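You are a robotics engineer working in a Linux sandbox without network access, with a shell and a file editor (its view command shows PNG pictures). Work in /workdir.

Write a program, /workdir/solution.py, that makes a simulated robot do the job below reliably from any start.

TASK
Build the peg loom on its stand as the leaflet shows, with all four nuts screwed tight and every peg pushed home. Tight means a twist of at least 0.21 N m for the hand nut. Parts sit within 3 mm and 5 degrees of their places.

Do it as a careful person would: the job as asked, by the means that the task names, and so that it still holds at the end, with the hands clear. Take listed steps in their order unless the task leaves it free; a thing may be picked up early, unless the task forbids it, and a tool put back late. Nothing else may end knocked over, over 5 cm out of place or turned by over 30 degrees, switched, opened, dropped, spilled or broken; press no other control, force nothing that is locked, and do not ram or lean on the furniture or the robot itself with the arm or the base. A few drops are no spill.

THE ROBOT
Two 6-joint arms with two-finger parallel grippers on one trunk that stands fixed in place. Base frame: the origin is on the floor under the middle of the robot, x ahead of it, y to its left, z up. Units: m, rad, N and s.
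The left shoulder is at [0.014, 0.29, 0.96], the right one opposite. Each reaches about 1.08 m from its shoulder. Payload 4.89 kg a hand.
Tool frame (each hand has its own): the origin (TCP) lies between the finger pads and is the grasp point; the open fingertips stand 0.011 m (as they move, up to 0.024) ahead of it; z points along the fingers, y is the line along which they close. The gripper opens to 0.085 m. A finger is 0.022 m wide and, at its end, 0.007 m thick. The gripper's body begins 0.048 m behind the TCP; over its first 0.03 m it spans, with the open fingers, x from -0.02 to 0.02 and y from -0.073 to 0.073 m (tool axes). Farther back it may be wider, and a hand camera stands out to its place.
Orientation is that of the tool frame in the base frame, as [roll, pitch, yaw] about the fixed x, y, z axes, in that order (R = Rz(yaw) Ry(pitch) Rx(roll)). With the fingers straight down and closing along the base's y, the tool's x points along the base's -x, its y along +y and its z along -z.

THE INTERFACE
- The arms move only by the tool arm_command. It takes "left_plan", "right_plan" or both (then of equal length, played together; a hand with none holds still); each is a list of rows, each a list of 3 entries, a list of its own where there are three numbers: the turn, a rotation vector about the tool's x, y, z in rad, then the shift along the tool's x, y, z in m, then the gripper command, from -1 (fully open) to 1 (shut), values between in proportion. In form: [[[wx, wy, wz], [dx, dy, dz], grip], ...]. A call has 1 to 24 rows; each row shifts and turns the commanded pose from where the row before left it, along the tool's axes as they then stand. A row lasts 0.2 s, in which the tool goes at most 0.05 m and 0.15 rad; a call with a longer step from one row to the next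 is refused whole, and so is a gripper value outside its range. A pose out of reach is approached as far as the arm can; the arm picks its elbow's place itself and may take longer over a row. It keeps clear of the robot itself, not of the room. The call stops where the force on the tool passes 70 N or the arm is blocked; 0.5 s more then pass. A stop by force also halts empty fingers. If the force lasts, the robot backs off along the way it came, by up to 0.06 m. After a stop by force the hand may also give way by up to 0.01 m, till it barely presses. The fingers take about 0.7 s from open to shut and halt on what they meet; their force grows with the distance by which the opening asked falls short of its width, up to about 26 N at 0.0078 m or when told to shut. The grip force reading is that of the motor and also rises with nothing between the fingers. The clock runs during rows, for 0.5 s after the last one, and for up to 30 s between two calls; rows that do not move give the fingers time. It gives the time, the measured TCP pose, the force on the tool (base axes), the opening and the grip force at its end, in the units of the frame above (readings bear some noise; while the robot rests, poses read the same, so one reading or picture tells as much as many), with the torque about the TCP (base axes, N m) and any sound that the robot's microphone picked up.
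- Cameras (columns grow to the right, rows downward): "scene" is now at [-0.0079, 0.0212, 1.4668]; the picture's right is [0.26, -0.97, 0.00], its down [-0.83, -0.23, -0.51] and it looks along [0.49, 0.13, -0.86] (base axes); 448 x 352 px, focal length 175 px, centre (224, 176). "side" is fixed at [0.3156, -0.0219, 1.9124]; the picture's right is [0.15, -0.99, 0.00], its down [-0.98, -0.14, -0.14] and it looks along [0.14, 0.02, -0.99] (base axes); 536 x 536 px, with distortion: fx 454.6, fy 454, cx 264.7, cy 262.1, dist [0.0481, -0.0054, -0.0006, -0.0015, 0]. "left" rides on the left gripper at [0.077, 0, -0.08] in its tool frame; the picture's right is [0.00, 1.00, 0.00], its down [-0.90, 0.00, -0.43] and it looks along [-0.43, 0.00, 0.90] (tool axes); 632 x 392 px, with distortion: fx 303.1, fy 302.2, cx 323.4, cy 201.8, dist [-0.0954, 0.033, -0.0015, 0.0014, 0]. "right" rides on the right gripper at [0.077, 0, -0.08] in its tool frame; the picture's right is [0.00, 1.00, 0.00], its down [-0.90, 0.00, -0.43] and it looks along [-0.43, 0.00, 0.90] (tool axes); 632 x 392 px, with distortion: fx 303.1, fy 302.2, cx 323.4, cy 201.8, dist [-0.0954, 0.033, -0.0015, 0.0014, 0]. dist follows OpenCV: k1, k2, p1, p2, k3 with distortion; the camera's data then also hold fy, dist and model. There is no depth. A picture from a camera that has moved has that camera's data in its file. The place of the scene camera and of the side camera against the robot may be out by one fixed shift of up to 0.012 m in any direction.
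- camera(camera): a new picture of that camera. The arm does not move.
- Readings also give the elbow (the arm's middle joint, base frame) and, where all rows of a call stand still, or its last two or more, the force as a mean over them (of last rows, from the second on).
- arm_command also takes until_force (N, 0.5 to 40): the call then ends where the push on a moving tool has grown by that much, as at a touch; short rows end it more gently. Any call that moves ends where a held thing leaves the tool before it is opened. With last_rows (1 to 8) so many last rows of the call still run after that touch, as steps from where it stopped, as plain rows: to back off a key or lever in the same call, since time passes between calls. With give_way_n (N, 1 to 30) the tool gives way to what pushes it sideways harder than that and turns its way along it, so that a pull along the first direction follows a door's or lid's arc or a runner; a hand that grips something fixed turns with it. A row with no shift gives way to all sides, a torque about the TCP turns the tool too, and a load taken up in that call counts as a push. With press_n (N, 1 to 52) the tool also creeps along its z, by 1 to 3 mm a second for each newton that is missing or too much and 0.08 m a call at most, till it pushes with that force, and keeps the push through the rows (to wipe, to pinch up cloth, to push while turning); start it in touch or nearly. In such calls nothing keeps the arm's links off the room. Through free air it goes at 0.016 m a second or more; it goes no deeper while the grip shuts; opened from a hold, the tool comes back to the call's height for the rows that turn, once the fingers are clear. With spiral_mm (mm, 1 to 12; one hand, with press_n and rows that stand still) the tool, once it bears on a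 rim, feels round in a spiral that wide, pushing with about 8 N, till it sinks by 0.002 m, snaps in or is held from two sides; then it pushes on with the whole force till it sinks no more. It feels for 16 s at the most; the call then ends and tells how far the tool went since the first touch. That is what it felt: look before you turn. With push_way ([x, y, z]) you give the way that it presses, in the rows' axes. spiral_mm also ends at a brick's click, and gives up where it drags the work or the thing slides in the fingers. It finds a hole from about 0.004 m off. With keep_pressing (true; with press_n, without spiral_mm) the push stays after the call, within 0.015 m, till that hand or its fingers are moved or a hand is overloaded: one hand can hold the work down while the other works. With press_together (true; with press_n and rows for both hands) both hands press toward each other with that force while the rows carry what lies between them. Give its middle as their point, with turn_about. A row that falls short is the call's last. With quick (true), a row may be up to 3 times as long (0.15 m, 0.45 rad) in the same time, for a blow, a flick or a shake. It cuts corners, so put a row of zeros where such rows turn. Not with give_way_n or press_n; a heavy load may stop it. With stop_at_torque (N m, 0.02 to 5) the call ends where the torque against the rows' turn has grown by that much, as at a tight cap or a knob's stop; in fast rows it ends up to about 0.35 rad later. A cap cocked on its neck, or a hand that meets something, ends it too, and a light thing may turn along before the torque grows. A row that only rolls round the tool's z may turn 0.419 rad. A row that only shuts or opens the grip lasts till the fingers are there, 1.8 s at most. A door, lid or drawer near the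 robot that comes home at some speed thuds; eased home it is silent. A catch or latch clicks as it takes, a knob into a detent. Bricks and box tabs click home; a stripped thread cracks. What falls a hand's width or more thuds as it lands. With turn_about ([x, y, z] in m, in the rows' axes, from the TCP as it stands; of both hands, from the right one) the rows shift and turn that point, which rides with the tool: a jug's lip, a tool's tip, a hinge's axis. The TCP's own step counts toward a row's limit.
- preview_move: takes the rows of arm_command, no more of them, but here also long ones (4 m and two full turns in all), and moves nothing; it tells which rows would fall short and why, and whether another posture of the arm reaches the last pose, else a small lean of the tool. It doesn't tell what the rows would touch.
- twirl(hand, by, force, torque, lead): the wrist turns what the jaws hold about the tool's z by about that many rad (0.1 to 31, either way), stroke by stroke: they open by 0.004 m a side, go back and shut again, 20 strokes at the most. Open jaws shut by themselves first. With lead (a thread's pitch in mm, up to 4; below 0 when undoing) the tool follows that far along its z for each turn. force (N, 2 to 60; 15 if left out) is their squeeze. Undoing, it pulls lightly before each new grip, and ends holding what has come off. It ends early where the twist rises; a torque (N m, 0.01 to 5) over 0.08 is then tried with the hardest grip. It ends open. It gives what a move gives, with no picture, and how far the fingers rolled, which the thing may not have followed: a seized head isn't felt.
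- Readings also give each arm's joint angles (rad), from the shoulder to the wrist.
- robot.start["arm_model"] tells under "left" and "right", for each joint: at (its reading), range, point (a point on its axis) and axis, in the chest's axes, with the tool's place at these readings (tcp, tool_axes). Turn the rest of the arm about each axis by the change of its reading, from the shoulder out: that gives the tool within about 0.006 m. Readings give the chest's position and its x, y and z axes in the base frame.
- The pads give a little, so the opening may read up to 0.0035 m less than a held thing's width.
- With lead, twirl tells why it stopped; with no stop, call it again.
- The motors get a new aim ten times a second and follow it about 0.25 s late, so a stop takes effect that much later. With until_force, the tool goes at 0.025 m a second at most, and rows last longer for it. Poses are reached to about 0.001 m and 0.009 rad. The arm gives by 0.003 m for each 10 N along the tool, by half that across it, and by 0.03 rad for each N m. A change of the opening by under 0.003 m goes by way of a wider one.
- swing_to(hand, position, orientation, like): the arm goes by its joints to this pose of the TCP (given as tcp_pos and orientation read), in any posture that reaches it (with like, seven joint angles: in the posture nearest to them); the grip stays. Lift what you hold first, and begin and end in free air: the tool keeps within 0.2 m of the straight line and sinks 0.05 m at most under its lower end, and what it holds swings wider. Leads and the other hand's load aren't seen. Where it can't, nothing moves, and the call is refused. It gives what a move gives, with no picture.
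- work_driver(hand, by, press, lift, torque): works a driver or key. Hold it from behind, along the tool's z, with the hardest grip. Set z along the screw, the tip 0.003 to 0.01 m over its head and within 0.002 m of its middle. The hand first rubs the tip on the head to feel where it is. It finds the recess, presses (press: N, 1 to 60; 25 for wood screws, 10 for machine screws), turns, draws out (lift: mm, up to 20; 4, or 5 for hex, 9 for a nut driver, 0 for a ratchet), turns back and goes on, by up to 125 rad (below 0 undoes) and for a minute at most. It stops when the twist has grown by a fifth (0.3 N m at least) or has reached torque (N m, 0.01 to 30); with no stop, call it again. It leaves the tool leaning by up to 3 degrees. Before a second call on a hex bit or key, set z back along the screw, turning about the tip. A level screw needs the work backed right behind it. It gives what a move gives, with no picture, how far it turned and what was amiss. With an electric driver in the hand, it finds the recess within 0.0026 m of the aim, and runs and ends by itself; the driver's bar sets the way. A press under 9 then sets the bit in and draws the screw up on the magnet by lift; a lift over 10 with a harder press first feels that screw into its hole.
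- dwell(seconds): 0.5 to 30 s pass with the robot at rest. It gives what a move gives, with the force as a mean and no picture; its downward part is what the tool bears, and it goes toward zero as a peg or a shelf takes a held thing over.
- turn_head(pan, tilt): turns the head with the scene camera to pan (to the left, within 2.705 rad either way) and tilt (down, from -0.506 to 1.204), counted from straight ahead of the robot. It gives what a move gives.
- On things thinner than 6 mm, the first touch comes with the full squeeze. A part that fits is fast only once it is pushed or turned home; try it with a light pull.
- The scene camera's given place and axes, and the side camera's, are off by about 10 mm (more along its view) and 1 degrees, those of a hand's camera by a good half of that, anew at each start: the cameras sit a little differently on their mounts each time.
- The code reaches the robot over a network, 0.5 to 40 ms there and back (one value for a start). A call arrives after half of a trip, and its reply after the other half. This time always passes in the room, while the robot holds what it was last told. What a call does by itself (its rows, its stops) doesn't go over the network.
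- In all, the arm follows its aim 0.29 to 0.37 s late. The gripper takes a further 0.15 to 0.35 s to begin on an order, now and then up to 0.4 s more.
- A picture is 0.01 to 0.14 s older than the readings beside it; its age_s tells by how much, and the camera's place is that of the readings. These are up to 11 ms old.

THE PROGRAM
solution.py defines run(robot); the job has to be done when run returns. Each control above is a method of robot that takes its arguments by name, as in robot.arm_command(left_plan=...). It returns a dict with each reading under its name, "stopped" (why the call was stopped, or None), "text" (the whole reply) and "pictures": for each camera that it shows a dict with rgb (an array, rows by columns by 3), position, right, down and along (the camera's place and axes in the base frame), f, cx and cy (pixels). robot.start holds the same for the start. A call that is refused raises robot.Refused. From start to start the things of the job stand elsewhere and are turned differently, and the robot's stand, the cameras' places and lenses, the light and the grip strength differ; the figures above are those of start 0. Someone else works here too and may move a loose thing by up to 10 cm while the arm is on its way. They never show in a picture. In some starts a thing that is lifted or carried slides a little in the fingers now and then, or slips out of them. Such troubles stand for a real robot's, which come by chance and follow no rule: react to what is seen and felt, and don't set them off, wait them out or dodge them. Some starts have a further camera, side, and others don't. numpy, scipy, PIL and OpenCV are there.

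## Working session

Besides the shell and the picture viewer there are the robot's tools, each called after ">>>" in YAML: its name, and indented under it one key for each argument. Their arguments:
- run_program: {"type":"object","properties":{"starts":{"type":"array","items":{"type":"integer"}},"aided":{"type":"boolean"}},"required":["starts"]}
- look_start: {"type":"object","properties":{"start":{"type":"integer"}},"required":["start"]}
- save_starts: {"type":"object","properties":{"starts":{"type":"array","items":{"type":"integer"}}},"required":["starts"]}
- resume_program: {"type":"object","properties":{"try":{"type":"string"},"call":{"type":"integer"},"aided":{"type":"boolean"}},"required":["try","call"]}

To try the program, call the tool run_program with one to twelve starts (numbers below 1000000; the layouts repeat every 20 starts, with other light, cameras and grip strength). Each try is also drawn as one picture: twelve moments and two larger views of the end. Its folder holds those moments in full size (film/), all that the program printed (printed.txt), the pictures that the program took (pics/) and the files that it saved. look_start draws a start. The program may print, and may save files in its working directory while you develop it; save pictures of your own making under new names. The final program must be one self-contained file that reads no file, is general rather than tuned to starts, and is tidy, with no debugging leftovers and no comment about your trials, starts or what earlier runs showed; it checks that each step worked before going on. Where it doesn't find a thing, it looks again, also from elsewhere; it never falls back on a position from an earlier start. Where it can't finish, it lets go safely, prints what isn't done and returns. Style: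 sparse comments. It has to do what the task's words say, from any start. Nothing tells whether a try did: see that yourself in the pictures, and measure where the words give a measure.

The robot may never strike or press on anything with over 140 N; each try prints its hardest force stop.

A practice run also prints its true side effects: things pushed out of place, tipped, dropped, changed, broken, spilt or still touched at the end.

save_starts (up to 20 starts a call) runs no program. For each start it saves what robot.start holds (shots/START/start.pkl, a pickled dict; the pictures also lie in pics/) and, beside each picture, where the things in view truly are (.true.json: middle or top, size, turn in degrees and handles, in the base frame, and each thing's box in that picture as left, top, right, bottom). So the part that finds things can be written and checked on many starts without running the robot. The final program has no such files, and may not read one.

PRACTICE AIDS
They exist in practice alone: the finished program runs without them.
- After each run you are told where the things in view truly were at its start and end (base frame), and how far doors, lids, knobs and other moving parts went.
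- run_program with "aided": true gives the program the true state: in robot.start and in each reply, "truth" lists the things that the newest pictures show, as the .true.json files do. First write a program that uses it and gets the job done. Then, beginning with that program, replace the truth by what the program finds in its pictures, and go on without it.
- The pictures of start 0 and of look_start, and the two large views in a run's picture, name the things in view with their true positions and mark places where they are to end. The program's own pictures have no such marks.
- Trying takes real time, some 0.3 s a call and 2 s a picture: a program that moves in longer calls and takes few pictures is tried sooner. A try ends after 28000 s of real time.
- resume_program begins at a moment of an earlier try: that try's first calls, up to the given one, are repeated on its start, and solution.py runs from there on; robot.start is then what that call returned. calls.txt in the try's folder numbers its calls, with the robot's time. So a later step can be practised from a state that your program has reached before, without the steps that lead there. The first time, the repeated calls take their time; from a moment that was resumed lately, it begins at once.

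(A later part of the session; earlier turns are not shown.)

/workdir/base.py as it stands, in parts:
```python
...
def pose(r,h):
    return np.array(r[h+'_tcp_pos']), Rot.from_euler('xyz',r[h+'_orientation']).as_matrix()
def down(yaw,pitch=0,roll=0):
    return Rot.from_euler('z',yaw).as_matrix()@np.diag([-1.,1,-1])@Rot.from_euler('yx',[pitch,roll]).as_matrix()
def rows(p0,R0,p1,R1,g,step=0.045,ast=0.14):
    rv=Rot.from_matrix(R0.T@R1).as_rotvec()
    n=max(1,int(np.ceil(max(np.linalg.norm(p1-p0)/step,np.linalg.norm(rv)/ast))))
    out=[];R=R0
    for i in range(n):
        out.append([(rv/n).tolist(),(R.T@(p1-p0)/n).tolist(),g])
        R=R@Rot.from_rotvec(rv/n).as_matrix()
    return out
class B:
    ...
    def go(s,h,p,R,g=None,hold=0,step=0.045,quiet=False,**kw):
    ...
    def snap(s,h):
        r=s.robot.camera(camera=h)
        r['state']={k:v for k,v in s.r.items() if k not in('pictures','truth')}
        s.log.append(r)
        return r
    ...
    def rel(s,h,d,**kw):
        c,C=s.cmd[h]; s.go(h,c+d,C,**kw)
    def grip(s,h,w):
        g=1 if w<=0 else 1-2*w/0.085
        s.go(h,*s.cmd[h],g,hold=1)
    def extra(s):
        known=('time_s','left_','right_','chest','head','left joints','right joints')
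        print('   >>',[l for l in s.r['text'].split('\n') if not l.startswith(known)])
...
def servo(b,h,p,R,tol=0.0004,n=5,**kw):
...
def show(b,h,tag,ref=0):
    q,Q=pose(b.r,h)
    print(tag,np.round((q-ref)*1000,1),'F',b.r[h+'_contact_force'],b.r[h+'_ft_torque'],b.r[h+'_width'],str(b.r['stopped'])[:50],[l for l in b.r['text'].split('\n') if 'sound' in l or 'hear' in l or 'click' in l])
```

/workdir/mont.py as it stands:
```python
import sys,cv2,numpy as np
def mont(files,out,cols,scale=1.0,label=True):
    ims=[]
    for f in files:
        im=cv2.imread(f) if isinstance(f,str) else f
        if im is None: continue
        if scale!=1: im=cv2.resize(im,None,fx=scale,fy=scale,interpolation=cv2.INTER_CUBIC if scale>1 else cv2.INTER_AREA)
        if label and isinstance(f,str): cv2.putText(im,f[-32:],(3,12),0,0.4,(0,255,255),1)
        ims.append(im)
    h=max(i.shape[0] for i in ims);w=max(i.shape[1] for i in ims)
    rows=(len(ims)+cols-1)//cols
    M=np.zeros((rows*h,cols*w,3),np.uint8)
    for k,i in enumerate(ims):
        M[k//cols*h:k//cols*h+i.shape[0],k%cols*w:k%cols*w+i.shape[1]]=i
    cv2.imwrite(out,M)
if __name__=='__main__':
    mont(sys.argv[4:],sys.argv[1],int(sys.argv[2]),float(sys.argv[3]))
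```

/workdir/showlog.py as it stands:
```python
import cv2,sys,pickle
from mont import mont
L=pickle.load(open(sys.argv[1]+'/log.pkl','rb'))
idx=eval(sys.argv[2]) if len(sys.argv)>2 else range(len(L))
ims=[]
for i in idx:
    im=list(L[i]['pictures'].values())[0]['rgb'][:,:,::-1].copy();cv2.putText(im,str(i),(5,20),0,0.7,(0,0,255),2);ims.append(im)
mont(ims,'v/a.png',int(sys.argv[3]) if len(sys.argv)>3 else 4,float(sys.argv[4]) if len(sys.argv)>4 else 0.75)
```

>>> resume_program:
  try: "012_start0"
  call: 281
  aided: true

```text
start 0: the program ran to its end; ended at 669 s after 117 calls; force stops 0; side effects: none; picture: runs/014_start0/film.png
truly, at the start (base frame, m): loom stand middle [0.492, 0.11, 0.773], turned -90.0 degrees; notched rail middle [0.504, 0.284, 0.749], turned 168.0 degrees; peg bar middle [0.444, 0.354, 0.749], turned -2.0 degrees; lease rod middle [0.301, 0.163, 0.758], turned -89.0 degrees; warp peg middle [0.302, -0.248, 0.76], turned -75.0 degrees; warp peg middle [0.655, -0.158, 0.76], turned -60.0 degrees; warp peg middle [0.378, -0.239, 0.76], turned -24.0 degrees; warp peg middle [0.275, -0.198, 0.76], turned -45.0 degrees; warp peg middle [0.421, -0.181, 0.76], turned 166.0 degrees; notched rail middle [0.507, 0.426, 0.749], turned 2.0 degrees; peg bar middle [0.452, 0.495, 0.749], turned 10.0 degrees; lease rod middle [0.345, 0.164, 0.758], turned -89.0 degrees; warp peg middle [0.641, -0.195, 0.76], turned 171.0 degrees; warp peg middle [0.606, -0.256, 0.76], turned -65.0 degrees; warp peg middle [0.436, -0.255, 0.76], turned -75.0 degrees; warp peg middle [0.373, -0.16, 0.76], turned 7.0 degrees
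truly, at the end (base frame, m): loom stand middle [0.489, 0.108, 0.773], turned -91.0 degrees; notched rail middle [0.491, 0.207, 0.769], turned 179.0 degrees; peg bar middle [0.572, 0.107, 0.787], turned 89.0 degrees; lease rod middle [0.463, 0.106, 0.775], turned -91.0 degrees; warp peg middle [0.655, -0.158, 0.76], turned -60.0 degrees; warp peg middle [0.572, 0.076, 0.802], turned 65.0 degrees; warp peg middle [0.275, -0.198, 0.76], turned -45.0 degrees; warp peg middle [0.573, 0.138, 0.802], turned -104.0 degrees; notched rail middle [0.487, 0.007, 0.769], turned -1.0 degrees; peg bar middle [0.408, 0.109, 0.787], turned 89.0 degrees; lease rod middle [0.516, 0.109, 0.775], turned -91.0 degrees; warp peg middle [0.641, -0.195, 0.76], turned 171.0 degrees; warp peg middle [0.606, -0.256, 0.76], turned -65.0 degrees; warp peg middle [0.572, 0.107, 0.802], turned 97.0 degrees; hand nut middle [0.294, 0.009, 0.749], turned -90.0 degrees; hand nut middle [0.3, -0.127, 0.749], turned -107.0 degrees
0.0, -0.05, -0.03] 0.0128 None []
over [2.4 0.3 1.2] F [0.3, -0.7, 0.2] [0.04, 0.02, 0.01] 0.0128 None []
d [ 1.3 -0.1 -0.9] F [-0.5, 0.3, -0.3] [0.0, 0.0, 0.03] 0.0128 None []
d [ 1.4  0.5 -1.5] F [0.4, -1.9, 2.9] [-0.09, 0.01, 0.0] 0.0128 None []
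d [ 1.4  0.3 -1.6] F [-1.3, -0.9, 5.7] [-0.04, 0.07, 0.04] 0.0128 None []
d [ 1.3  0.2 -1.8] F [-3.0, -2.3, 12.5] [-0.11, 0.08, -0.01] 0.0128 None []
d [ 1.1  0.4 -9.6] F [-0.6, -0.2, 0.6] [0.04, 0.01, 0.02] 0.0128 None []
d [  1.    0.4 -11.1] F [0.0, -0.9, 0.5] [0.0, 0.02, 0.01] 0.0128 None []
d [  1.    0.7 -11.8] F [0.0, -3.2, 0.6] [-0.1, -0.01, 0.03] 0.0128 None []
d [  0.7   0.5 -13.6] F [0.1, -1.4, 1.4] [-0.04, 0.0, -0.03] 0.0128 None []
d [  0.7   0.5 -13.6] F [-1.7, -2.3, 7.9] [-0.03, 0.02, 0.01] 0.0128 None []
d [  0.8   0.5 -13.7] F [-1.6, -2.0, 10.8] [-0.05, 0.02, -0.06] 0.0128 None []
d [  0.8   0.5 -13.7] F [-2.0, -2.3, 13.9] [-0.06, 0.05, 0.01] 0.0128 None []
d [  1.1   0.6 -14.4] F [-3.2, -2.4, 18.2] [-0.09, 0.07, -0.05] 0.0128 None []
d [  0.9   0.8 -17.2] F [-6.0, -2.2, 17.7] [-0.04, 0.16, -0.01] 0.0128 None []
d [  1.    1.  -18.2] F [-5.1, -1.1, 18.8] [-0.05, 0.11, 0.04] 0.0128 None []
[[0.573, 0.138, 0.802], [0.572, 0.107, 0.802]]
grip [-0.2 -0.8 43.1] F [-0.5, -0.3, 0.1] [-0.01, 0.02, -0.02] 0.0128 None []
over [ 2.1 -0.4  1.9] F [0.2, 1.3, -0.7] [0.04, 0.01, -0.05] 0.0128 None []
d [1.8 0.8 0.9] F [-0.5, 0.4, 0.6] [0.0, 0.03, -0.03] 0.0128 None []
d [ 1.7  0.3 -0.8] F [-1.2, 0.1, 3.3] [0.07, -0.01, 0.01] 0.0128 None []
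d [ 1.2  0.6 -1.3] F [-3.0, -1.6, 7.4] [-0.05, 0.05, 0.03] 0.0128 None []
d [ 0.9  0.3 -5.6] F [-2.0, -0.3, -0.4] [-0.05, 0.04, -0.03] 0.0128 None []
d [ 1.5  0.7 -7.1] F [-1.6, -1.5, 1.2] [-0.03, 0.08, 0.0] 0.0128 None []
d [ 1.1  0.5 -9.1] F [-0.8, -0.9, 1.2] [-0.04, 0.04, -0.03] 0.0128 None []
d [  0.9   0.4 -10.8] F [-0.9, 0.4, 1.1] [0.01, -0.05, 0.02] 0.0128 None []
d [  1.    0.4 -12.8] F [-0.4, -0.4, -0.2] [0.01, 0.01, -0.04] 0.0128 None []
d [  1.    0.4 -12.9] F [-0.8, -1.6, 4.4] [0.01, 0.04, -0.04] 0.0128 None []
d [  1.2   0.5 -13. ] F [-4.3, -2.1, 8.8] [-0.06, 0.12, -0.01] 0.0128 None []
d [  1.3   0.5 -13. ] F [-6.4, -4.0, 14.1] [-0.1, 0.15, 0.0] 0.0128 None []
d [  1.3   0.8 -14.5] F [-6.3, -3.9, 16.6] [-0.06, 0.18, 0.01] 0.0128 None []
d [  1.    1.2 -15.8] F [-5.2, -3.3, 16.9] [-0.07, 0.19, -0.04] 0.0128 None []
d [  1.    1.2 -17.8] F [-4.5, -2.6, 16.5] [-0.04, 0.11, -0.02] 0.0128 None []
[[0.572, 0.076, 0.802], [0.573, 0.138, 0.802], [0.572, 0.107, 0.802]]
```

```bash
cd /workdir; head -40 runs/014_start0/printed.txt | cut -c1-150;python3 showlog.py runs/014_start0 "range(0,16)" 4 0.75
```

```text
loom (0.48935024775819574+0.10765492979497227j) -0.998772586674218 8 0.00107896516846155
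grip [-0.2 -0.6 43.4] F [-0.1, -0.4, -0.8] [0.03, -0.02, 0.03] 0.0128 None []
over [0.3 0.1 2.9] F [0.4, 0.1, -0.8] [0.03, -0.01, -0.02] 0.0128 None []
d [-0.5 -0.2  0.7] F [0.7, -0.7, -1.0] [-0.02, -0.02, 0.0] 0.0128 None []
d [-0.5  0.1 -0.8] F [-0.2, 0.6, 1.6] [0.01, 0.02, 0.02] 0.0128 None []
d [-0.8  0.2 -4.3] F [0.0, 0.7, -1.1] [-0.01, 0.02, 0.01] 0.0128 None []
d [-0.3 -1.  -5. ] F [-0.5, 0.9, 0.7] [0.01, -0.03, 0.0] 0.0128 None []
d [ 0.6 -0.6 -7.1] F [0.1, -0.4, 0.3] [-0.01, 0.01, 0.01] 0.0128 None []
d [ 0.6 -0.5 -9.7] F [1.4, -0.4, 0.1] [-0.01, 0.01, 0.02] 0.0128 None []
d [  0.2  -0.  -11.4] F [0.0, 0.2, 1.0] [0.0, -0.02, -0.01] 0.0128 None []
d [  0.4  -0.1 -12.9] F [0.4, -0.4, 1.8] [0.01, 0.01, -0.02] 0.0128 None []
d [  0.3  -0.1 -13. ] F [1.4, 0.4, 3.3] [0.01, -0.02, 0.0] 0.0128 None []
d [  0.4  -0.1 -13. ] F [-0.9, -0.7, 7.7] [-0.01, 0.07, 0.04] 0.0128 None []
d [  0.5  -0.  -13. ] F [-2.1, -2.4, 12.4] [0.01, 0.03, 0.01] 0.0128 None []
d [  0.5   0.1 -13.1] F [-1.0, -2.1, 15.5] [0.0, 0.04, 0.01] 0.0128 None []
d [  0.6   0.6 -14.9] F [-3.5, -2.0, 16.8] [-0.05, 0.1, -0.01] 0.0128 None []
d [  0.9   0.6 -16.3] F [-3.8, -0.4, 17.5] [-0.01, 0.09, 0.01] 0.0128 None []
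[[0.572, 0.106, 0.802]]
grip [ 0.  -0.2 42.5] F [1.3, 0.1, 0.5] [0.0, -0.05, -0.03] 0.0128 None []
over [2.4 0.3 1.2] F [0.3, -0.7, 0.2] [0.04, 0.02, 0.01] 0.0128 None []
d [ 1.3 -0.1 -0.9] F [-0.5, 0.3, -0.3] [0.0, 0.0, 0.03] 0.0128 None []
d [ 1.4  0.5 -1.5] F [0.4, -1.9, 2.9] [-0.09, 0.01, 0.0] 0.0128 None []
d [ 1.4  0.3 -1.6] F [-1.3, -0.9, 5.7] [-0.04, 0.07, 0.04] 0.0128 None []
d [ 1.3  0.2 -1.8] F [-3.0, -2.3, 12.5] [-0.11, 0.08, -0.01] 0.0128 None []
d [ 1.1  0.4 -9.6] F [-0.6, -0.2, 0.6] [0.04, 0.01, 0.02] 0.0128 None []
d [  1.    0.4 -11.1] F [0.0, -0.9, 0.5] [0.0, 0.02, 0.01] 0.0128 None []
d [  1.    0.7 -11.8] F [0.0, -3.2, 0.6] [-0.1, -0.01, 0.03] 0.0128 None []
d [  0.7   0.5 -13.6] F [0.1, -1.4, 1.4] [-0.04, 0.0, -0.03] 0.0128 None []
d [  0.7   0.5 -13.6] F [-1.7, -2.3, 7.9] [-0.03, 0.02, 0.01] 0.0128 None []
d [  0.8   0.5 -13.7] F [-1.6, -2.0, 10.8] [-0.05, 0.02, -0.06] 0.0128 None []
d [  0.8   0.5 -13.7] F [-2.0, -2.3, 13.9] [-0.06, 0.05, 0.01] 0.0128 None []
d [  1.1   0.6 -14.4] F [-3.2, -2.4, 18.2] [-0.09, 0.07, -0.05] 0.0128 None []
d [  0.9   0.8 -17.2] F [-6.0, -2.2, 17.7] [-0.04, 0.16, -0.01] 0.0128 None []
d [  1.    1.  -18.2] F [-5.1, -1.1, 18.8] [-0.05, 0.11, 0.04] 0.0128 None []
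[[0.573, 0.138, 0.802], [0.572, 0.107, 0.802]]
grip [-0.2 -0.8 43.1] F [-0.5, -0.3, 0.1] [-0.01, 0.02, -0.02] 0.0128 None []
over [ 2.1 -0.4  1.9] F [0.2, 1.3, -0.7] [0.04, 0.01, -0.05] 0.0128 None []
d [1.8 0.8 0.9] F [-0.5, 0.4, 0.6] [0.0, 0.03, -0.03] 0.0128 None []
d [ 1.7  0.3 -0.8] F [-1.2, 0.1, 3.3] [0.07, -0.01, 0.01] 0.0128 None []
d [ 1.2  0.6 -1.3] F [-3.0, -1.6, 7.4] [-0.05, 0.05, 0.03] 0.0128 None []
```

View /workdir/v/a.png

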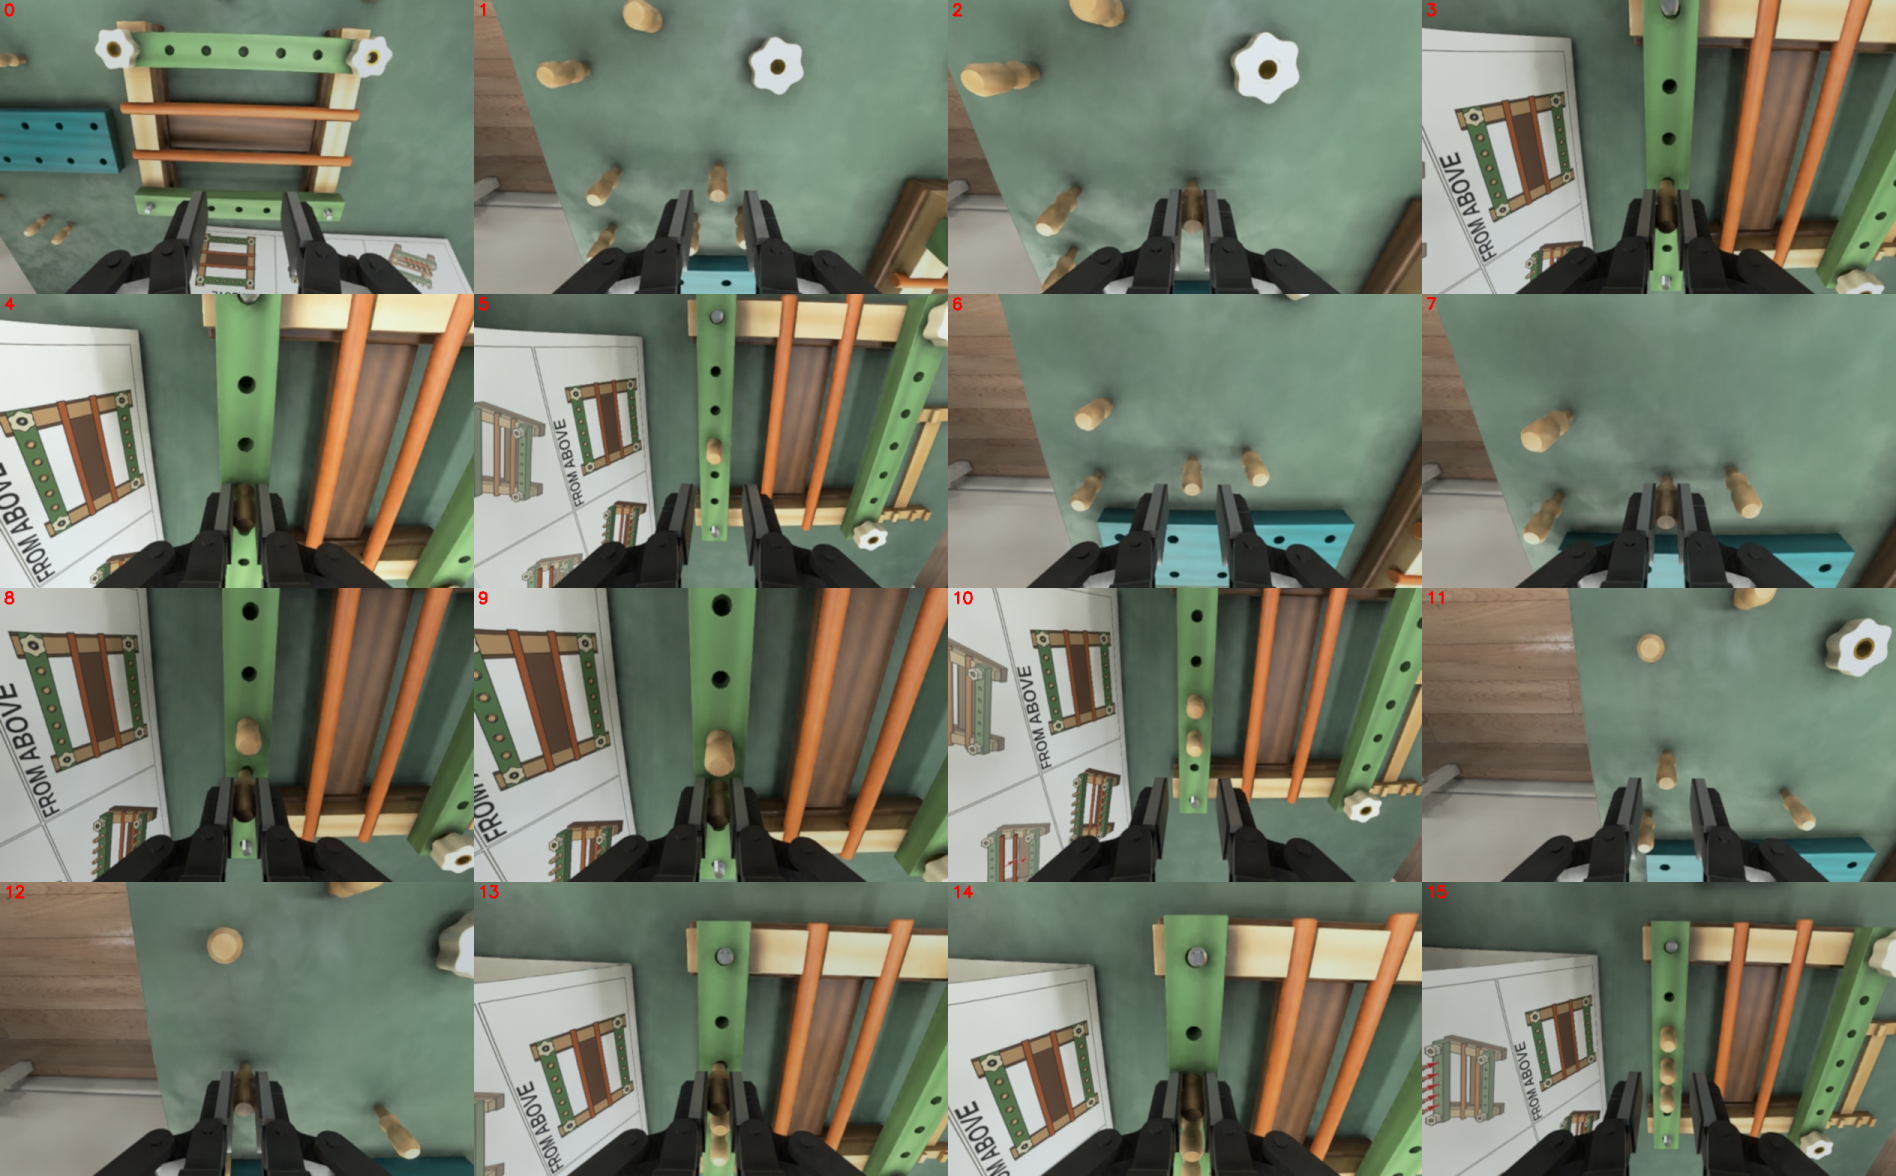

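```bash
cd /workdir; tail -2 runs/014_start0/calls.txt; ls runs/014_start0 runs/014_start0/film; cat base.py > solution.py; cat >> solution.py <<'E'
def main(b,robot):
    h='right'
    B.err=lambda s,h,tag='':None
    R=down(np.pi/2)
    c=np.array([0.572,0.076,0.826])
    b.go(h,c+[0,0,0.03],R,g=1-2*0.024/0.085);servo(b,h,c+[0,0,0.03],R);servo(b,h,c,R)
    b.grip(h,0);show(b,h,'grip',c)
    for i in range(9):
        b.rel(h,[0,0,0.0015],hold=2);show(b,h,'up',c)
    r=b.snap(h);print([t['centre'] for t in r['truth'] if t['name']=='warp peg' and t['centre'][2]>0.77])
    for i in range(11):
        b.rel(h,[0,0,-0.0015],hold=2);show(b,h,'dn',c)
    for i in range(6):
        b.rel(h,[0,0,0.0015],hold=2);show(b,h,'up',c)
    b.grip(h,0.024)
    b.rel(h,[0,0,0.04]);b.grip(h,0)
    top=np.array([0.572,0.076,0.8215+0.024])
    servo(b,h,top+[0,0,0.004],R)
    for i in range(12):
        b.rel(h,[0,0,-0.0015],hold=2);show(b,h,'press',top)
        if b.r[h+'_contact_force'][2]>45: break
    b.rel(h,[0,0,0.03]);b.grip(h,0.024)
    r=b.snap(h);print([t['centre'] for t in r['truth'] if t['name']=='warp peg' and t['centre'][2]>0.77])
    servo(b,h,c,R)
    b.grip(h,0);show(b,h,'grip',c)
    for i in range(9):
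        b.rel(h,[0,0,0.0015],hold=2);show(b,h,'up',c)
    r=b.snap(h);print([t['centre'] for t in r['truth'] if t['name']=='warp peg' and t['centre'][2]>0.77])
    b.grip(h,0.024);b.rel(h,[0,0,0.04])
E
```

```text
397 669.4 s arm_command
398 669.4 s camera
runs/014_start0:
calls.txt
film
film.png
log.pkl
pics
printed.txt
solution.py

runs/014_start0/film:
00_464s.png
01_489s.png
02_489s.png
03_516s.png
04_544s.png
05_544s.png
06_572s.png
07_572s.png
08_605s.png
09_638s.png
10_638s.png
11_669s.png
```

>>> resume_program:
  try: "014_start0"
  call: 398
  aided: true

```text
start 0: the program ran to its end; ended at 760 s after 80 calls; force stops 0; side effects: none; picture: runs/015_start0/film.png
truly, at the start (base frame, m): loom stand middle [0.492, 0.11, 0.773], turned -90.0 degrees; notched rail middle [0.504, 0.284, 0.749], turned 168.0 degrees; peg bar middle [0.444, 0.354, 0.749], turned -2.0 degrees; lease rod middle [0.301, 0.163, 0.758], turned -89.0 degrees; warp peg middle [0.302, -0.248, 0.76], turned -75.0 degrees; warp peg middle [0.655, -0.158, 0.76], turned -60.0 degrees; warp peg middle [0.378, -0.239, 0.76], turned -24.0 degrees; warp peg middle [0.275, -0.198, 0.76], turned -45.0 degrees; warp peg middle [0.421, -0.181, 0.76], turned 166.0 degrees; notched rail middle [0.507, 0.426, 0.749], turned 2.0 degrees; peg bar middle [0.452, 0.495, 0.749], turned 10.0 degrees; lease rod middle [0.345, 0.164, 0.758], turned -89.0 degrees; warp peg middle [0.641, -0.195, 0.76], turned 171.0 degrees; warp peg middle [0.606, -0.256, 0.76], turned -65.0 degrees; warp peg middle [0.436, -0.255, 0.76], turned -75.0 degrees; warp peg middle [0.373, -0.16, 0.76], turned 7.0 degrees
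truly, at the end (base frame, m): loom stand middle [0.49, 0.108, 0.773], turned -91.0 degrees; notched rail middle [0.491, 0.207, 0.769], turned 179.0 degrees; peg bar middle [0.572, 0.106, 0.787], turned 89.0 degrees; lease rod middle [0.463, 0.106, 0.775], turned -91.0 degrees; warp peg middle [0.655, -0.158, 0.76], turned -60.0 degrees; warp peg middle [0.572, 0.074, 0.802], turned 55.0 degrees; warp peg middle [0.275, -0.198, 0.76], turned -45.0 degrees; warp peg middle [0.573, 0.137, 0.802], turned -102.0 degrees; notched rail middle [0.488, 0.007, 0.769], turned -1.0 degrees; peg bar middle [0.408, 0.109, 0.787], turned 89.0 degrees; lease rod middle [0.516, 0.109, 0.775], turned -91.0 degrees; warp peg middle [0.641, -0.195, 0.76], turned 171.0 degrees; warp peg middle [0.606, -0.256, 0.76], turned -65.0 degrees; warp peg middle [0.573, 0.106, 0.802], turned 100.0 degrees; hand nut middle [0.294, 0.009, 0.749], turned -90.0 degrees; hand nut middle [0.3, -0.127, 0.749], turned -107.0 degrees

dn [-0.9 -0.1  1.8] F [0.2, 0.4, -0.1] [-0.01, 0.01, -0.01] 0.0127 None []
dn [-0.9  0.  -0.3] F [0.9, 0.7, 0.5] [0.0, 0.0, 0.02] 0.0127 None []
dn [-0.9  0.  -0.3] F [0.8, -0.6, 2.0] [-0.02, 0.0, 0.0] 0.0127 None []
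dn [-0.8  0.1 -0.3] F [-0.9, -0.2, 6.8] [-0.03, 0.04, 0.02] 0.0127 None []
up [-0.2  0.4 -0.2] F [-1.2, -0.9, 3.4] [-0.03, 0.04, 0.02] 0.0127 None []
up [-0.3  0.4 -0.2] F [0.4, 0.2, -0.6] [-0.01, 0.04, 0.03] 0.0127 None []
up [-0.2  0.3  1.3] F [0.4, -0.2, 0.2] [0.0, 0.03, -0.02] 0.0127 None []
up [-0.2  0.4  3.6] F [-0.1, 0.2, -0.2] [0.03, -0.03, 0.02] 0.0127 None []
up [-0.3  0.3  5.6] F [0.0, 0.6, -0.5] [0.0, 0.0, 0.03] 0.0127 None []
up [-0.3  0.2  7.6] F [0.2, -0.3, -0.5] [0.02, 0.01, 0.0] 0.0127 None []
press [-0.7  0.2  1.9] F [-0.1, -0.4, 0.2] [-0.01, -0.03, 0.02] 0.0 None []
press [-0.4 -0.7  1.1] F [0.1, -0.2, 0.6] [0.01, -0.01, 0.0] 0.0 None []
press [0.5 0.3 0.2] F [0.5, -0.8, 2.9] [-0.02, 0.03, 0.0] 0.0 None []
press [0.2 0.5 0.2] F [0.3, -2.5, 6.4] [-0.07, -0.03, -0.04] 0.0 None []
press [0.1 0.7 0.2] F [0.9, -2.3, 8.1] [-0.05, 0.01, -0.01] 0.0 None []
press [0.5 0.4 0.1] F [-1.8, -2.6, 9.4] [-0.08, 0.05, -0.02] 0.0 None []
press [0.7 0.5 0.1] F [-3.1, -1.8, 14.5] [-0.1, 0.07, 0.0] 0.0 None []
press [0.4 0.3 0. ] F [-1.7, -3.1, 17.1] [-0.07, 0.01, 0.01] 0.0 None []
press [0.7 0.5 0. ] F [-3.3, -2.8, 20.4] [-0.06, 0.06, -0.02] 0.0 None []
press [1.  0.7 0. ] F [-4.0, -4.3, 22.9] [-0.1, 0.13, -0.03] 0.0 None []
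press [1.1 1.  0. ] F [-4.9, -3.9, 27.4] [-0.11, 0.14, 0.01] 0.0 None []
press [ 1.   1.  -0.1] F [-5.6, -4.6, 29.5] [-0.14, 0.17, 0.04] 0.0 None []
[[0.572, 0.076, 0.802], [0.573, 0.138, 0.802], [0.572, 0.107, 0.802]]
grip [ 0.3 -0.3 -0.7] F [-0.8, 0.2, 0.6] [-0.02, -0.02, 0.03] 0.0127 None []
up [ 0.1 -0.4  0.6] F [-0.9, -0.6, -0.2] [0.02, -0.02, -0.03] 0.0127 None []
up [ 0.2 -1.1  3.1] F [0.1, 0.1, 0.5] [-0.03, -0.03, 0.01] 0.0127 None []
up [ 0.2 -0.8  4.9] F [-1.1, 0.6, 0.3] [-0.01, 0.04, 0.0] 0.0127 None []
up [ 0.1 -1.   6.9] F [-0.2, -0.1, 0.6] [0.01, -0.03, 0.01] 0.0127 None []
up [ 0.5 -1.8  7.6] F [-0.9, 0.1, -1.3] [-0.01, 0.03, 0.01] 0.0127 None []
up [ 0.5 -1.8  7.7] F [-1.2, -0.1, -0.1] [-0.01, 0.04, -0.01] 0.0127 None []
up [ 0.3 -1.7 10. ] F [-0.1, -0.1, 0.7] [0.01, 0.03, 0.04] 0.0127 None []
up [-0.2 -0.7 12. ] F [0.9, -0.2, 0.1] [0.0, 0.0, 0.0] 0.0127 None []
up [ 0.3 -1.7 13.7] F [-0.1, -0.3, 0.7] [-0.01, -0.01, -0.03] 0.0127 None []
[[0.572, 0.074, 0.817], [0.573, 0.137, 0.802], [0.573, 0.106, 0.802]]
```

```bash
cd /workdir; head -32 runs/015_start0/printed.txt | cut -c1-150
```

```text
grip [ 0.   0.8 -0.2] F [-1.1, 0.2, 0.1] [-0.04, 0.0, 0.01] 0.0127 None []
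up [-0.3  0.1  1.5] F [0.2, -0.1, 0.0] [-0.03, 0.02, 0.01] 0.0127 None []
up [-0.2  0.   3.4] F [0.1, -0.2, -0.8] [-0.03, 0.01, -0.01] 0.0127 None []
up [-0.2 -0.5  5. ] F [-1.0, -0.3, -0.8] [0.01, 0.0, 0.02] 0.0127 None []
up [-0.2 -0.6  6.2] F [0.0, -0.3, 0.3] [0.02, 0.01, 0.0] 0.0127 None []
up [-0.2 -0.5  7.1] F [0.1, -0.2, -0.3] [0.01, 0.0, 0.03] 0.0127 None []
up [-0.4  0.4  9.1] F [-0.5, -0.4, 0.0] [-0.03, -0.01, -0.01] 0.0127 None []
up [-0.2 -0.2 11.2] F [-0.5, -0.5, 0.1] [0.01, 0.0, -0.03] 0.0127 None []
up [-0.8  0.8 11.8] F [0.7, -0.4, 0.2] [0.03, -0.03, -0.04] 0.0127 None []
up [-0.4  1.  13.1] F [-0.3, -0.1, 0.3] [0.03, -0.01, 0.02] 0.0127 None []
[[0.572, 0.076, 0.816], [0.573, 0.138, 0.802], [0.572, 0.107, 0.802]]
dn [-0.5  1.  12.1] F [0.0, 0.3, 0.7] [-0.03, 0.03, 0.02] 0.0127 None []
dn [-0.5  0.8 10.4] F [0.2, -0.2, 0.2] [0.01, -0.01, 0.01] 0.0127 None []
dn [-1.7  0.3  9.4] F [0.5, -0.1, 1.4] [0.01, 0.01, 0.01] 0.0127 None []
dn [-0.7 -0.1  7.4] F [-0.4, -0.2, 0.2] [0.01, 0.03, 0.03] 0.0127 None []
dn [-0.7 -0.1  6.6] F [0.0, -0.3, -0.3] [0.0, 0.0, -0.01] 0.0127 None []
dn [-0.9 -0.3  4.8] F [-0.4, 0.7, 0.6] [0.03, -0.01, 0.04] 0.0127 None []
dn [-1.   0.3  2.7] F [-0.1, 0.7, 0.2] [0.01, -0.02, -0.04] 0.0127 None []
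dn [-0.9 -0.1  1.8] F [0.2, 0.4, -0.1] [-0.01, 0.01, -0.01] 0.0127 None []
dn [-0.9  0.  -0.3] F [0.9, 0.7, 0.5] [0.0, 0.0, 0.02] 0.0127 None []
dn [-0.9  0.  -0.3] F [0.8, -0.6, 2.0] [-0.02, 0.0, 0.0] 0.0127 None []
dn [-0.8  0.1 -0.3] F [-0.9, -0.2, 6.8] [-0.03, 0.04, 0.02] 0.0127 None []
up [-0.2  0.4 -0.2] F [-1.2, -0.9, 3.4] [-0.03, 0.04, 0.02] 0.0127 None []
up [-0.3  0.4 -0.2] F [0.4, 0.2, -0.6] [-0.01, 0.04, 0.03] 0.0127 None []
up [-0.2  0.3  1.3] F [0.4, -0.2, 0.2] [0.0, 0.03, -0.02] 0.0127 None []
up [-0.2  0.4  3.6] F [-0.1, 0.2, -0.2] [0.03, -0.03, 0.02] 0.0127 None []
up [-0.3  0.3  5.6] F [0.0, 0.6, -0.5] [0.0, 0.0, 0.03] 0.0127 None []
up [-0.3  0.2  7.6] F [0.2, -0.3, -0.5] [0.02, 0.01, 0.0] 0.0127 None []
press [-0.7  0.2  1.9] F [-0.1, -0.4, 0.2] [-0.01, -0.03, 0.02] 0.0 None []
press [-0.4 -0.7  1.1] F [0.1, -0.2, 0.6] [0.01, -0.01, 0.0] 0.0 None []
press [0.5 0.3 0.2] F [0.5, -0.8, 2.9] [-0.02, 0.03, 0.0] 0.0 None []
press [0.2 0.5 0.2] F [0.3, -2.5, 6.4] [-0.07, -0.03, -0.04] 0.0 None []
```

```bash
cd /workdir; tail -1 runs/015_start0/calls.txt; cat base.py > solution.py; cat >> solution.py <<'E'
def main(b,robot):
    h='right'
    B.err=lambda s,h,tag='':None
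    R=down(np.pi/2)
    b.grip(h,0)
    top=np.array([0.573,0.137,0.8215+0.024])
    b.go(h,top+[0,0,0.03],R);servo(b,h,top+[0,0,0.003],R)
    for f in (20,35,50):
        b.r=robot.arm_command(right_plan=[[[0,0,0],[0,0,0],1]]*12,press_n=f);show(b,h,'press',top);b.extra()
    b.cmd[h]=pose(b.r,h)
    b.rel(h,[0,0,0.05]);b.grip(h,0.06)
    b.go(h,[0.53,0.11,0.87],down(0,-0.7),hold=1);r=b.snap(h)
    print([t['centre'] for t in r['truth'] if t['name']=='warp peg' and t['centre'][2]>0.77])
    b.go(h,[0.53,0.11,0.84],down(0,-0.7),hold=1);r=b.snap(h)
    b.go(h,[0.53,0.11,0.84],down(0,-0.9),hold=1);r=b.snap(h)
    b.go(h,[0.55,0.11,0.90],down(0,-0.3),hold=1);r=b.snap(h)
    c=np.array([0.573,0.137,0.826])
    b.go(h,c+[0,0,0.04],R,g=1-2*0.024/0.085);servo(b,h,c+[0,0,0.03],R);servo(b,h,c,R)
    b.grip(h,0);show(b,h,'grip',c)
    for i in range(4):
        b.rel(h,[0,0,0.0015],hold=2);show(b,h,'up',c)
    b.grip(h,0.024);b.rel(h,[0,0,0.04])
E
```

```text
478 759.8 s arm_command
```

>>> resume_program:
  try: "014_start0"
  call: 398
  aided: true

```text
start 0: the program ran to its end; ended at 687 s after 11 calls; force stops 0; side effects: none; picture: runs/016_start0/film.png
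truly, at the start (base frame, m): loom stand middle [0.492, 0.11, 0.773], turned -90.0 degrees; notched rail middle [0.504, 0.284, 0.749], turned 168.0 degrees; peg bar middle [0.444, 0.354, 0.749], turned -2.0 degrees; lease rod middle [0.301, 0.163, 0.758], turned -89.0 degrees; warp peg middle [0.302, -0.248, 0.76], turned -75.0 degrees; warp peg middle [0.655, -0.158, 0.76], turned -60.0 degrees; warp peg middle [0.378, -0.239, 0.76], turned -24.0 degrees; warp peg middle [0.275, -0.198, 0.76], turned -45.0 degrees; warp peg middle [0.421, -0.181, 0.76], turned 166.0 degrees; notched rail middle [0.507, 0.426, 0.749], turned 2.0 degrees; peg bar middle [0.452, 0.495, 0.749], turned 10.0 degrees; lease rod middle [0.345, 0.164, 0.758], turned -89.0 degrees; warp peg middle [0.641, -0.195, 0.76], turned 171.0 degrees; warp peg middle [0.606, -0.256, 0.76], turned -65.0 degrees; warp peg middle [0.436, -0.255, 0.76], turned -75.0 degrees; warp peg middle [0.373, -0.16, 0.76], turned 7.0 degrees
truly, at the end (base frame, m): loom stand middle [0.489, 0.108, 0.773], turned -91.0 degrees; notched rail middle [0.491, 0.207, 0.769], turned 179.0 degrees; peg bar middle [0.572, 0.107, 0.787], turned 89.0 degrees; lease rod middle [0.463, 0.106, 0.775], turned -91.0 degrees; warp peg middle [0.302, -0.248, 0.76], turned -75.0 degrees; warp peg middle [0.572, 0.076, 0.802], turned 62.0 degrees; warp peg middle [0.275, -0.198, 0.76], turned -45.0 degrees; warp peg middle [0.573, 0.138, 0.802], turned -104.0 degrees; notched rail middle [0.487, 0.007, 0.769], turned -1.0 degrees; peg bar middle [0.408, 0.11, 0.787], turned 89.0 degrees; lease rod middle [0.516, 0.109, 0.775], turned -91.0 degrees; warp peg middle [0.573, 0.107, 0.802], turned 97.0 degrees; warp peg middle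 [0.414, -0.14, 0.76], turned 28.0 degrees; hand nut middle [0.294, 0.009, 0.749], turned -90.0 degrees; hand nut middle [0.3, -0.127, 0.749], turned -107.0 degrees; hand nut middle [0.406, 0.009, 0.805], turned 152.0 degrees
press [ 0.1 -0.3  0. ] F [-2.9, -3.8, 19.8] [-0.09, 0.06, -0.03] 0.0 None []
   >> []
press [ 0.3 -0.1 -0.2] F [-5.8, -7.4, 33.6] [-0.09, 0.11, 0.02] 0.0 None []
   >> []
press [ 0.6  0.1 -0.3] F [-8.5, -9.4, 49.1] [-0.21, 0.2, 0.03] 0.0 None []
   >> []
   >> []
ABORT stop
```

```bash
cd /workdir; python3 showlog.py runs/016_start0 "range(0,4)" 2 1.5
```

```text
Traceback (most recent call last):
  File "/workdir/showlog.py", line 7, in <module>
    im=list(L[i]['pictures'].values())[0]['rgb'][:,:,::-1].copy();cv2.putText(im,str(i),(5,20),0,0.7,(0,0,255),2);ims.append(im)
            ~^^^
IndexError: list index out of range
```

View /workdir/v/a.png

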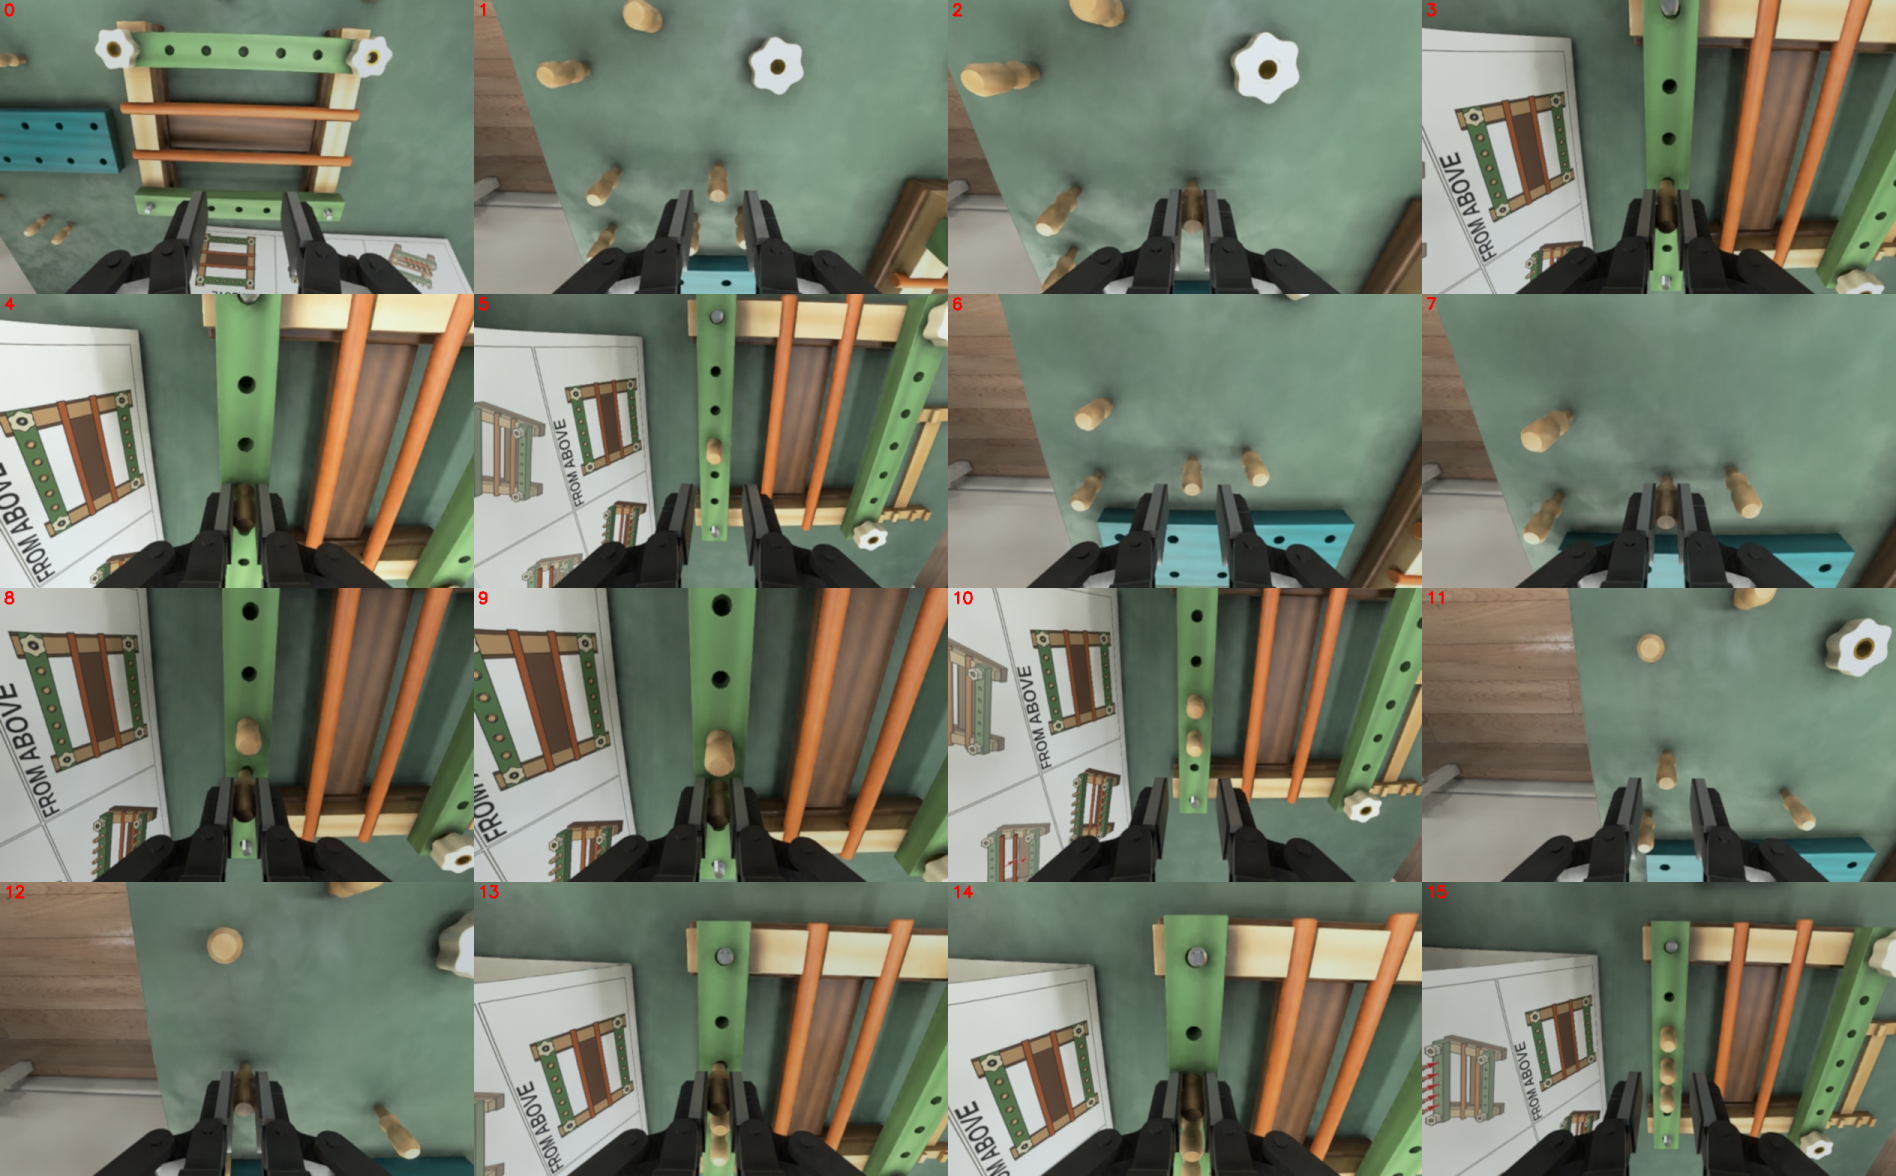

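```bash
cd /workdir; cat runs/016_start0/calls.txt | tail -11; cat >> base.py <<'E'
def mv(b,h,p,R,w=None,tol=0.004,n=3,**kw):
    if w is not None: b.g[h]=1 if w<=0 else 1-2*w/0.085
    p=np.array(p,float)
    for i in range(n):
        q,Q=pose(b.r,h)
        a=np.linalg.norm(Rot.from_matrix(Q.T@R).as_rotvec())
        if i and np.linalg.norm(p-q)<tol and a<0.02: break
        rs=rows(q,Q,p,R if a>0.006 else Q,b.g[h])
        for j in range(0,len(rs),24):
            b.r=b.robot.arm_command(**{h+'_plan':rs[j:j+24]},**kw)
            if b.r['stopped']: b.cmd[h]=pose(b.r,h);print('STOP',b.r['stopped'][:80]);return False
    b.cmd[h]=pose(b.r,h)
    return True
def up(b,h,d,**kw):
    q,Q=pose(b.r,h);return mv(b,h,q+[0,0,d],Q,**kw)
E
cat base.py > solution.py; cat >> solution.py <<'E'
def main(b,robot):
    h='right'
    B.err=lambda s,h,tag='':None
    R=down(np.pi/2)
    b.grip(h,0)
    top=np.array([0.573,0.137,0.8215+0.024])
    mv(b,h,top+[0,0,0.03],R);servo(b,h,top+[0,0,0.003],R)
    for f in (20,50):
        b.r=robot.arm_command(right_plan=[[[0,0,0],[0,0,0],1]]*12,press_n=f);show(b,h,'press',top)
    up(b,h,0.05,n=1);show(b,h,'up',top);b.grip(h,0.06)
    mv(b,h,[0.53,0.11,0.88],down(0,-0.7));r=b.snap(h)
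    print([t['centre'] for t in r['truth'] if t['name']=='warp peg' and t['centre'][2]>0.77])
    mv(b,h,[0.53,0.11,0.845],down(0,-0.7));r=b.snap(h)
    mv(b,h,[0.53,0.11,0.845],down(0,-0.9));r=b.snap(h)
    mv(b,h,[0.55,0.11,0.90],down(0,-0.3));r=b.snap(h)
    c=np.array([0.573,0.137,0.826])
    mv(b,h,c+[0,0,0.04],R,w=0.024);servo(b,h,c+[0,0,0.03],R);servo(b,h,c,R)
    b.grip(h,0);show(b,h,'grip',c)
    for i in range(4):
        b.rel(h,[0,0,0.0015],hold=2);show(b,h,'up',c)
    b.grip(h,0.024);b.rel(h,[0,0,0.04])
E
```

```text
399 671.1 s arm_command
400 672.1 s arm_command
401 673.0 s arm_command
402 673.9 s arm_command
403 674.7 s arm_command
404 675.6 s arm_command
405 676.5 s arm_command
406 679.5 s arm_command
407 682.6 s arm_command
408 685.7 s arm_command
409 686.7 s arm_command
```

>>> resume_program:
  try: "014_start0"
  call: 398
  aided: true

```text
start 0: the program ran to its end; ended at 713 s after 37 calls; force stops 0; side effects: none; picture: runs/017_start0/film.png
truly, at the start (base frame, m): loom stand middle [0.492, 0.11, 0.773], turned -90.0 degrees; notched rail middle [0.504, 0.284, 0.749], turned 168.0 degrees; peg bar middle [0.444, 0.354, 0.749], turned -2.0 degrees; lease rod middle [0.301, 0.163, 0.758], turned -89.0 degrees; warp peg middle [0.302, -0.248, 0.76], turned -75.0 degrees; warp peg middle [0.655, -0.158, 0.76], turned -60.0 degrees; warp peg middle [0.378, -0.239, 0.76], turned -24.0 degrees; warp peg middle [0.275, -0.198, 0.76], turned -45.0 degrees; warp peg middle [0.421, -0.181, 0.76], turned 166.0 degrees; notched rail middle [0.507, 0.426, 0.749], turned 2.0 degrees; peg bar middle [0.452, 0.495, 0.749], turned 10.0 degrees; lease rod middle [0.345, 0.164, 0.758], turned -89.0 degrees; warp peg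 middle [0.641, -0.195, 0.76], turned 171.0 degrees; warp peg middle [0.606, -0.256, 0.76], turned -65.0 degrees; warp peg middle [0.436, -0.255, 0.76], turned -75.0 degrees; warp peg middle [0.373, -0.16, 0.76], turned 7.0 degrees
truly, at the end (base frame, m): loom stand middle [0.489, 0.108, 0.773], turned -91.0 degrees; notched rail middle [0.491, 0.207, 0.769], turned 179.0 degrees; peg bar middle [0.572, 0.107, 0.787], turned 89.0 degrees; lease rod middle [0.463, 0.106, 0.775], turned -91.0 degrees; warp peg middle [0.302, -0.248, 0.76], turned -75.0 degrees; warp peg middle [0.572, 0.076, 0.802], turned 62.0 degrees; warp peg middle [0.275, -0.198, 0.76], turned -45.0 degrees; warp peg middle [0.573, 0.138, 0.802], turned -101.0 degrees; notched rail middle [0.487, 0.007, 0.769], turned -1.0 degrees; peg bar middle [0.408, 0.11, 0.787], turned 89.0 degrees; lease rod middle [0.516, 0.109, 0.775], turned -91.0 degrees; warp peg middle [0.572, 0.107, 0.802], turned 97.0 degrees; warp peg middle [0.414, -0.14, 0.76], turned 28.0 degrees; hand nut middle [0.294, 0.009, 0.749], turned -90.0 degrees; hand nut middle [0.3, -0.127, 0.749], turned -107.0 degrees; hand nut middle [0.406, 0.009, 0.805], turned 152.0 degrees
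press [-0.3 -0.3  0.1] F [-2.7, -4.0, 20.0] [-0.09, 0.13, 0.0] 0.0 None []
press [ 0.   0.  -0.2] F [-9.7, -9.5, 49.5] [-0.18, 0.21, 0.08] 0.0 None []
up [ 0.2  1.  25.8] F [0.0, -0.1, -0.4] [0.02, -0.02, 0.0] 0.0 None []
[[0.572, 0.076, 0.802], [0.573, 0.138, 0.802], [0.572, 0.107, 0.802]]
grip [-0.3 -1.1 -0.2] F [0.1, 0.3, 0.8] [-0.02, -0.01, 0.01] 0.0129 None []
up [-0.5 -1.   1.9] F [0.3, -0.1, 0.0] [-0.01, 0.02, -0.04] 0.0129 None []
up [-0.5 -1.2  3.6] F [0.2, 0.9, -0.1] [0.0, -0.03, -0.01] 0.0129 None []
up [-0.3 -1.1  4.5] F [-0.6, 1.2, -0.8] [0.03, 0.03, 0.02] 0.0129 None []
up [ 0.  -1.   6.1] F [0.0, 0.0, -0.2] [0.0, 0.02, -0.02] 0.0129 None []
```

```bash
cd /workdir; python3 showlog.py runs/017_start0 "range(0,4)" 2 1.3
```

```text
(no output)
```

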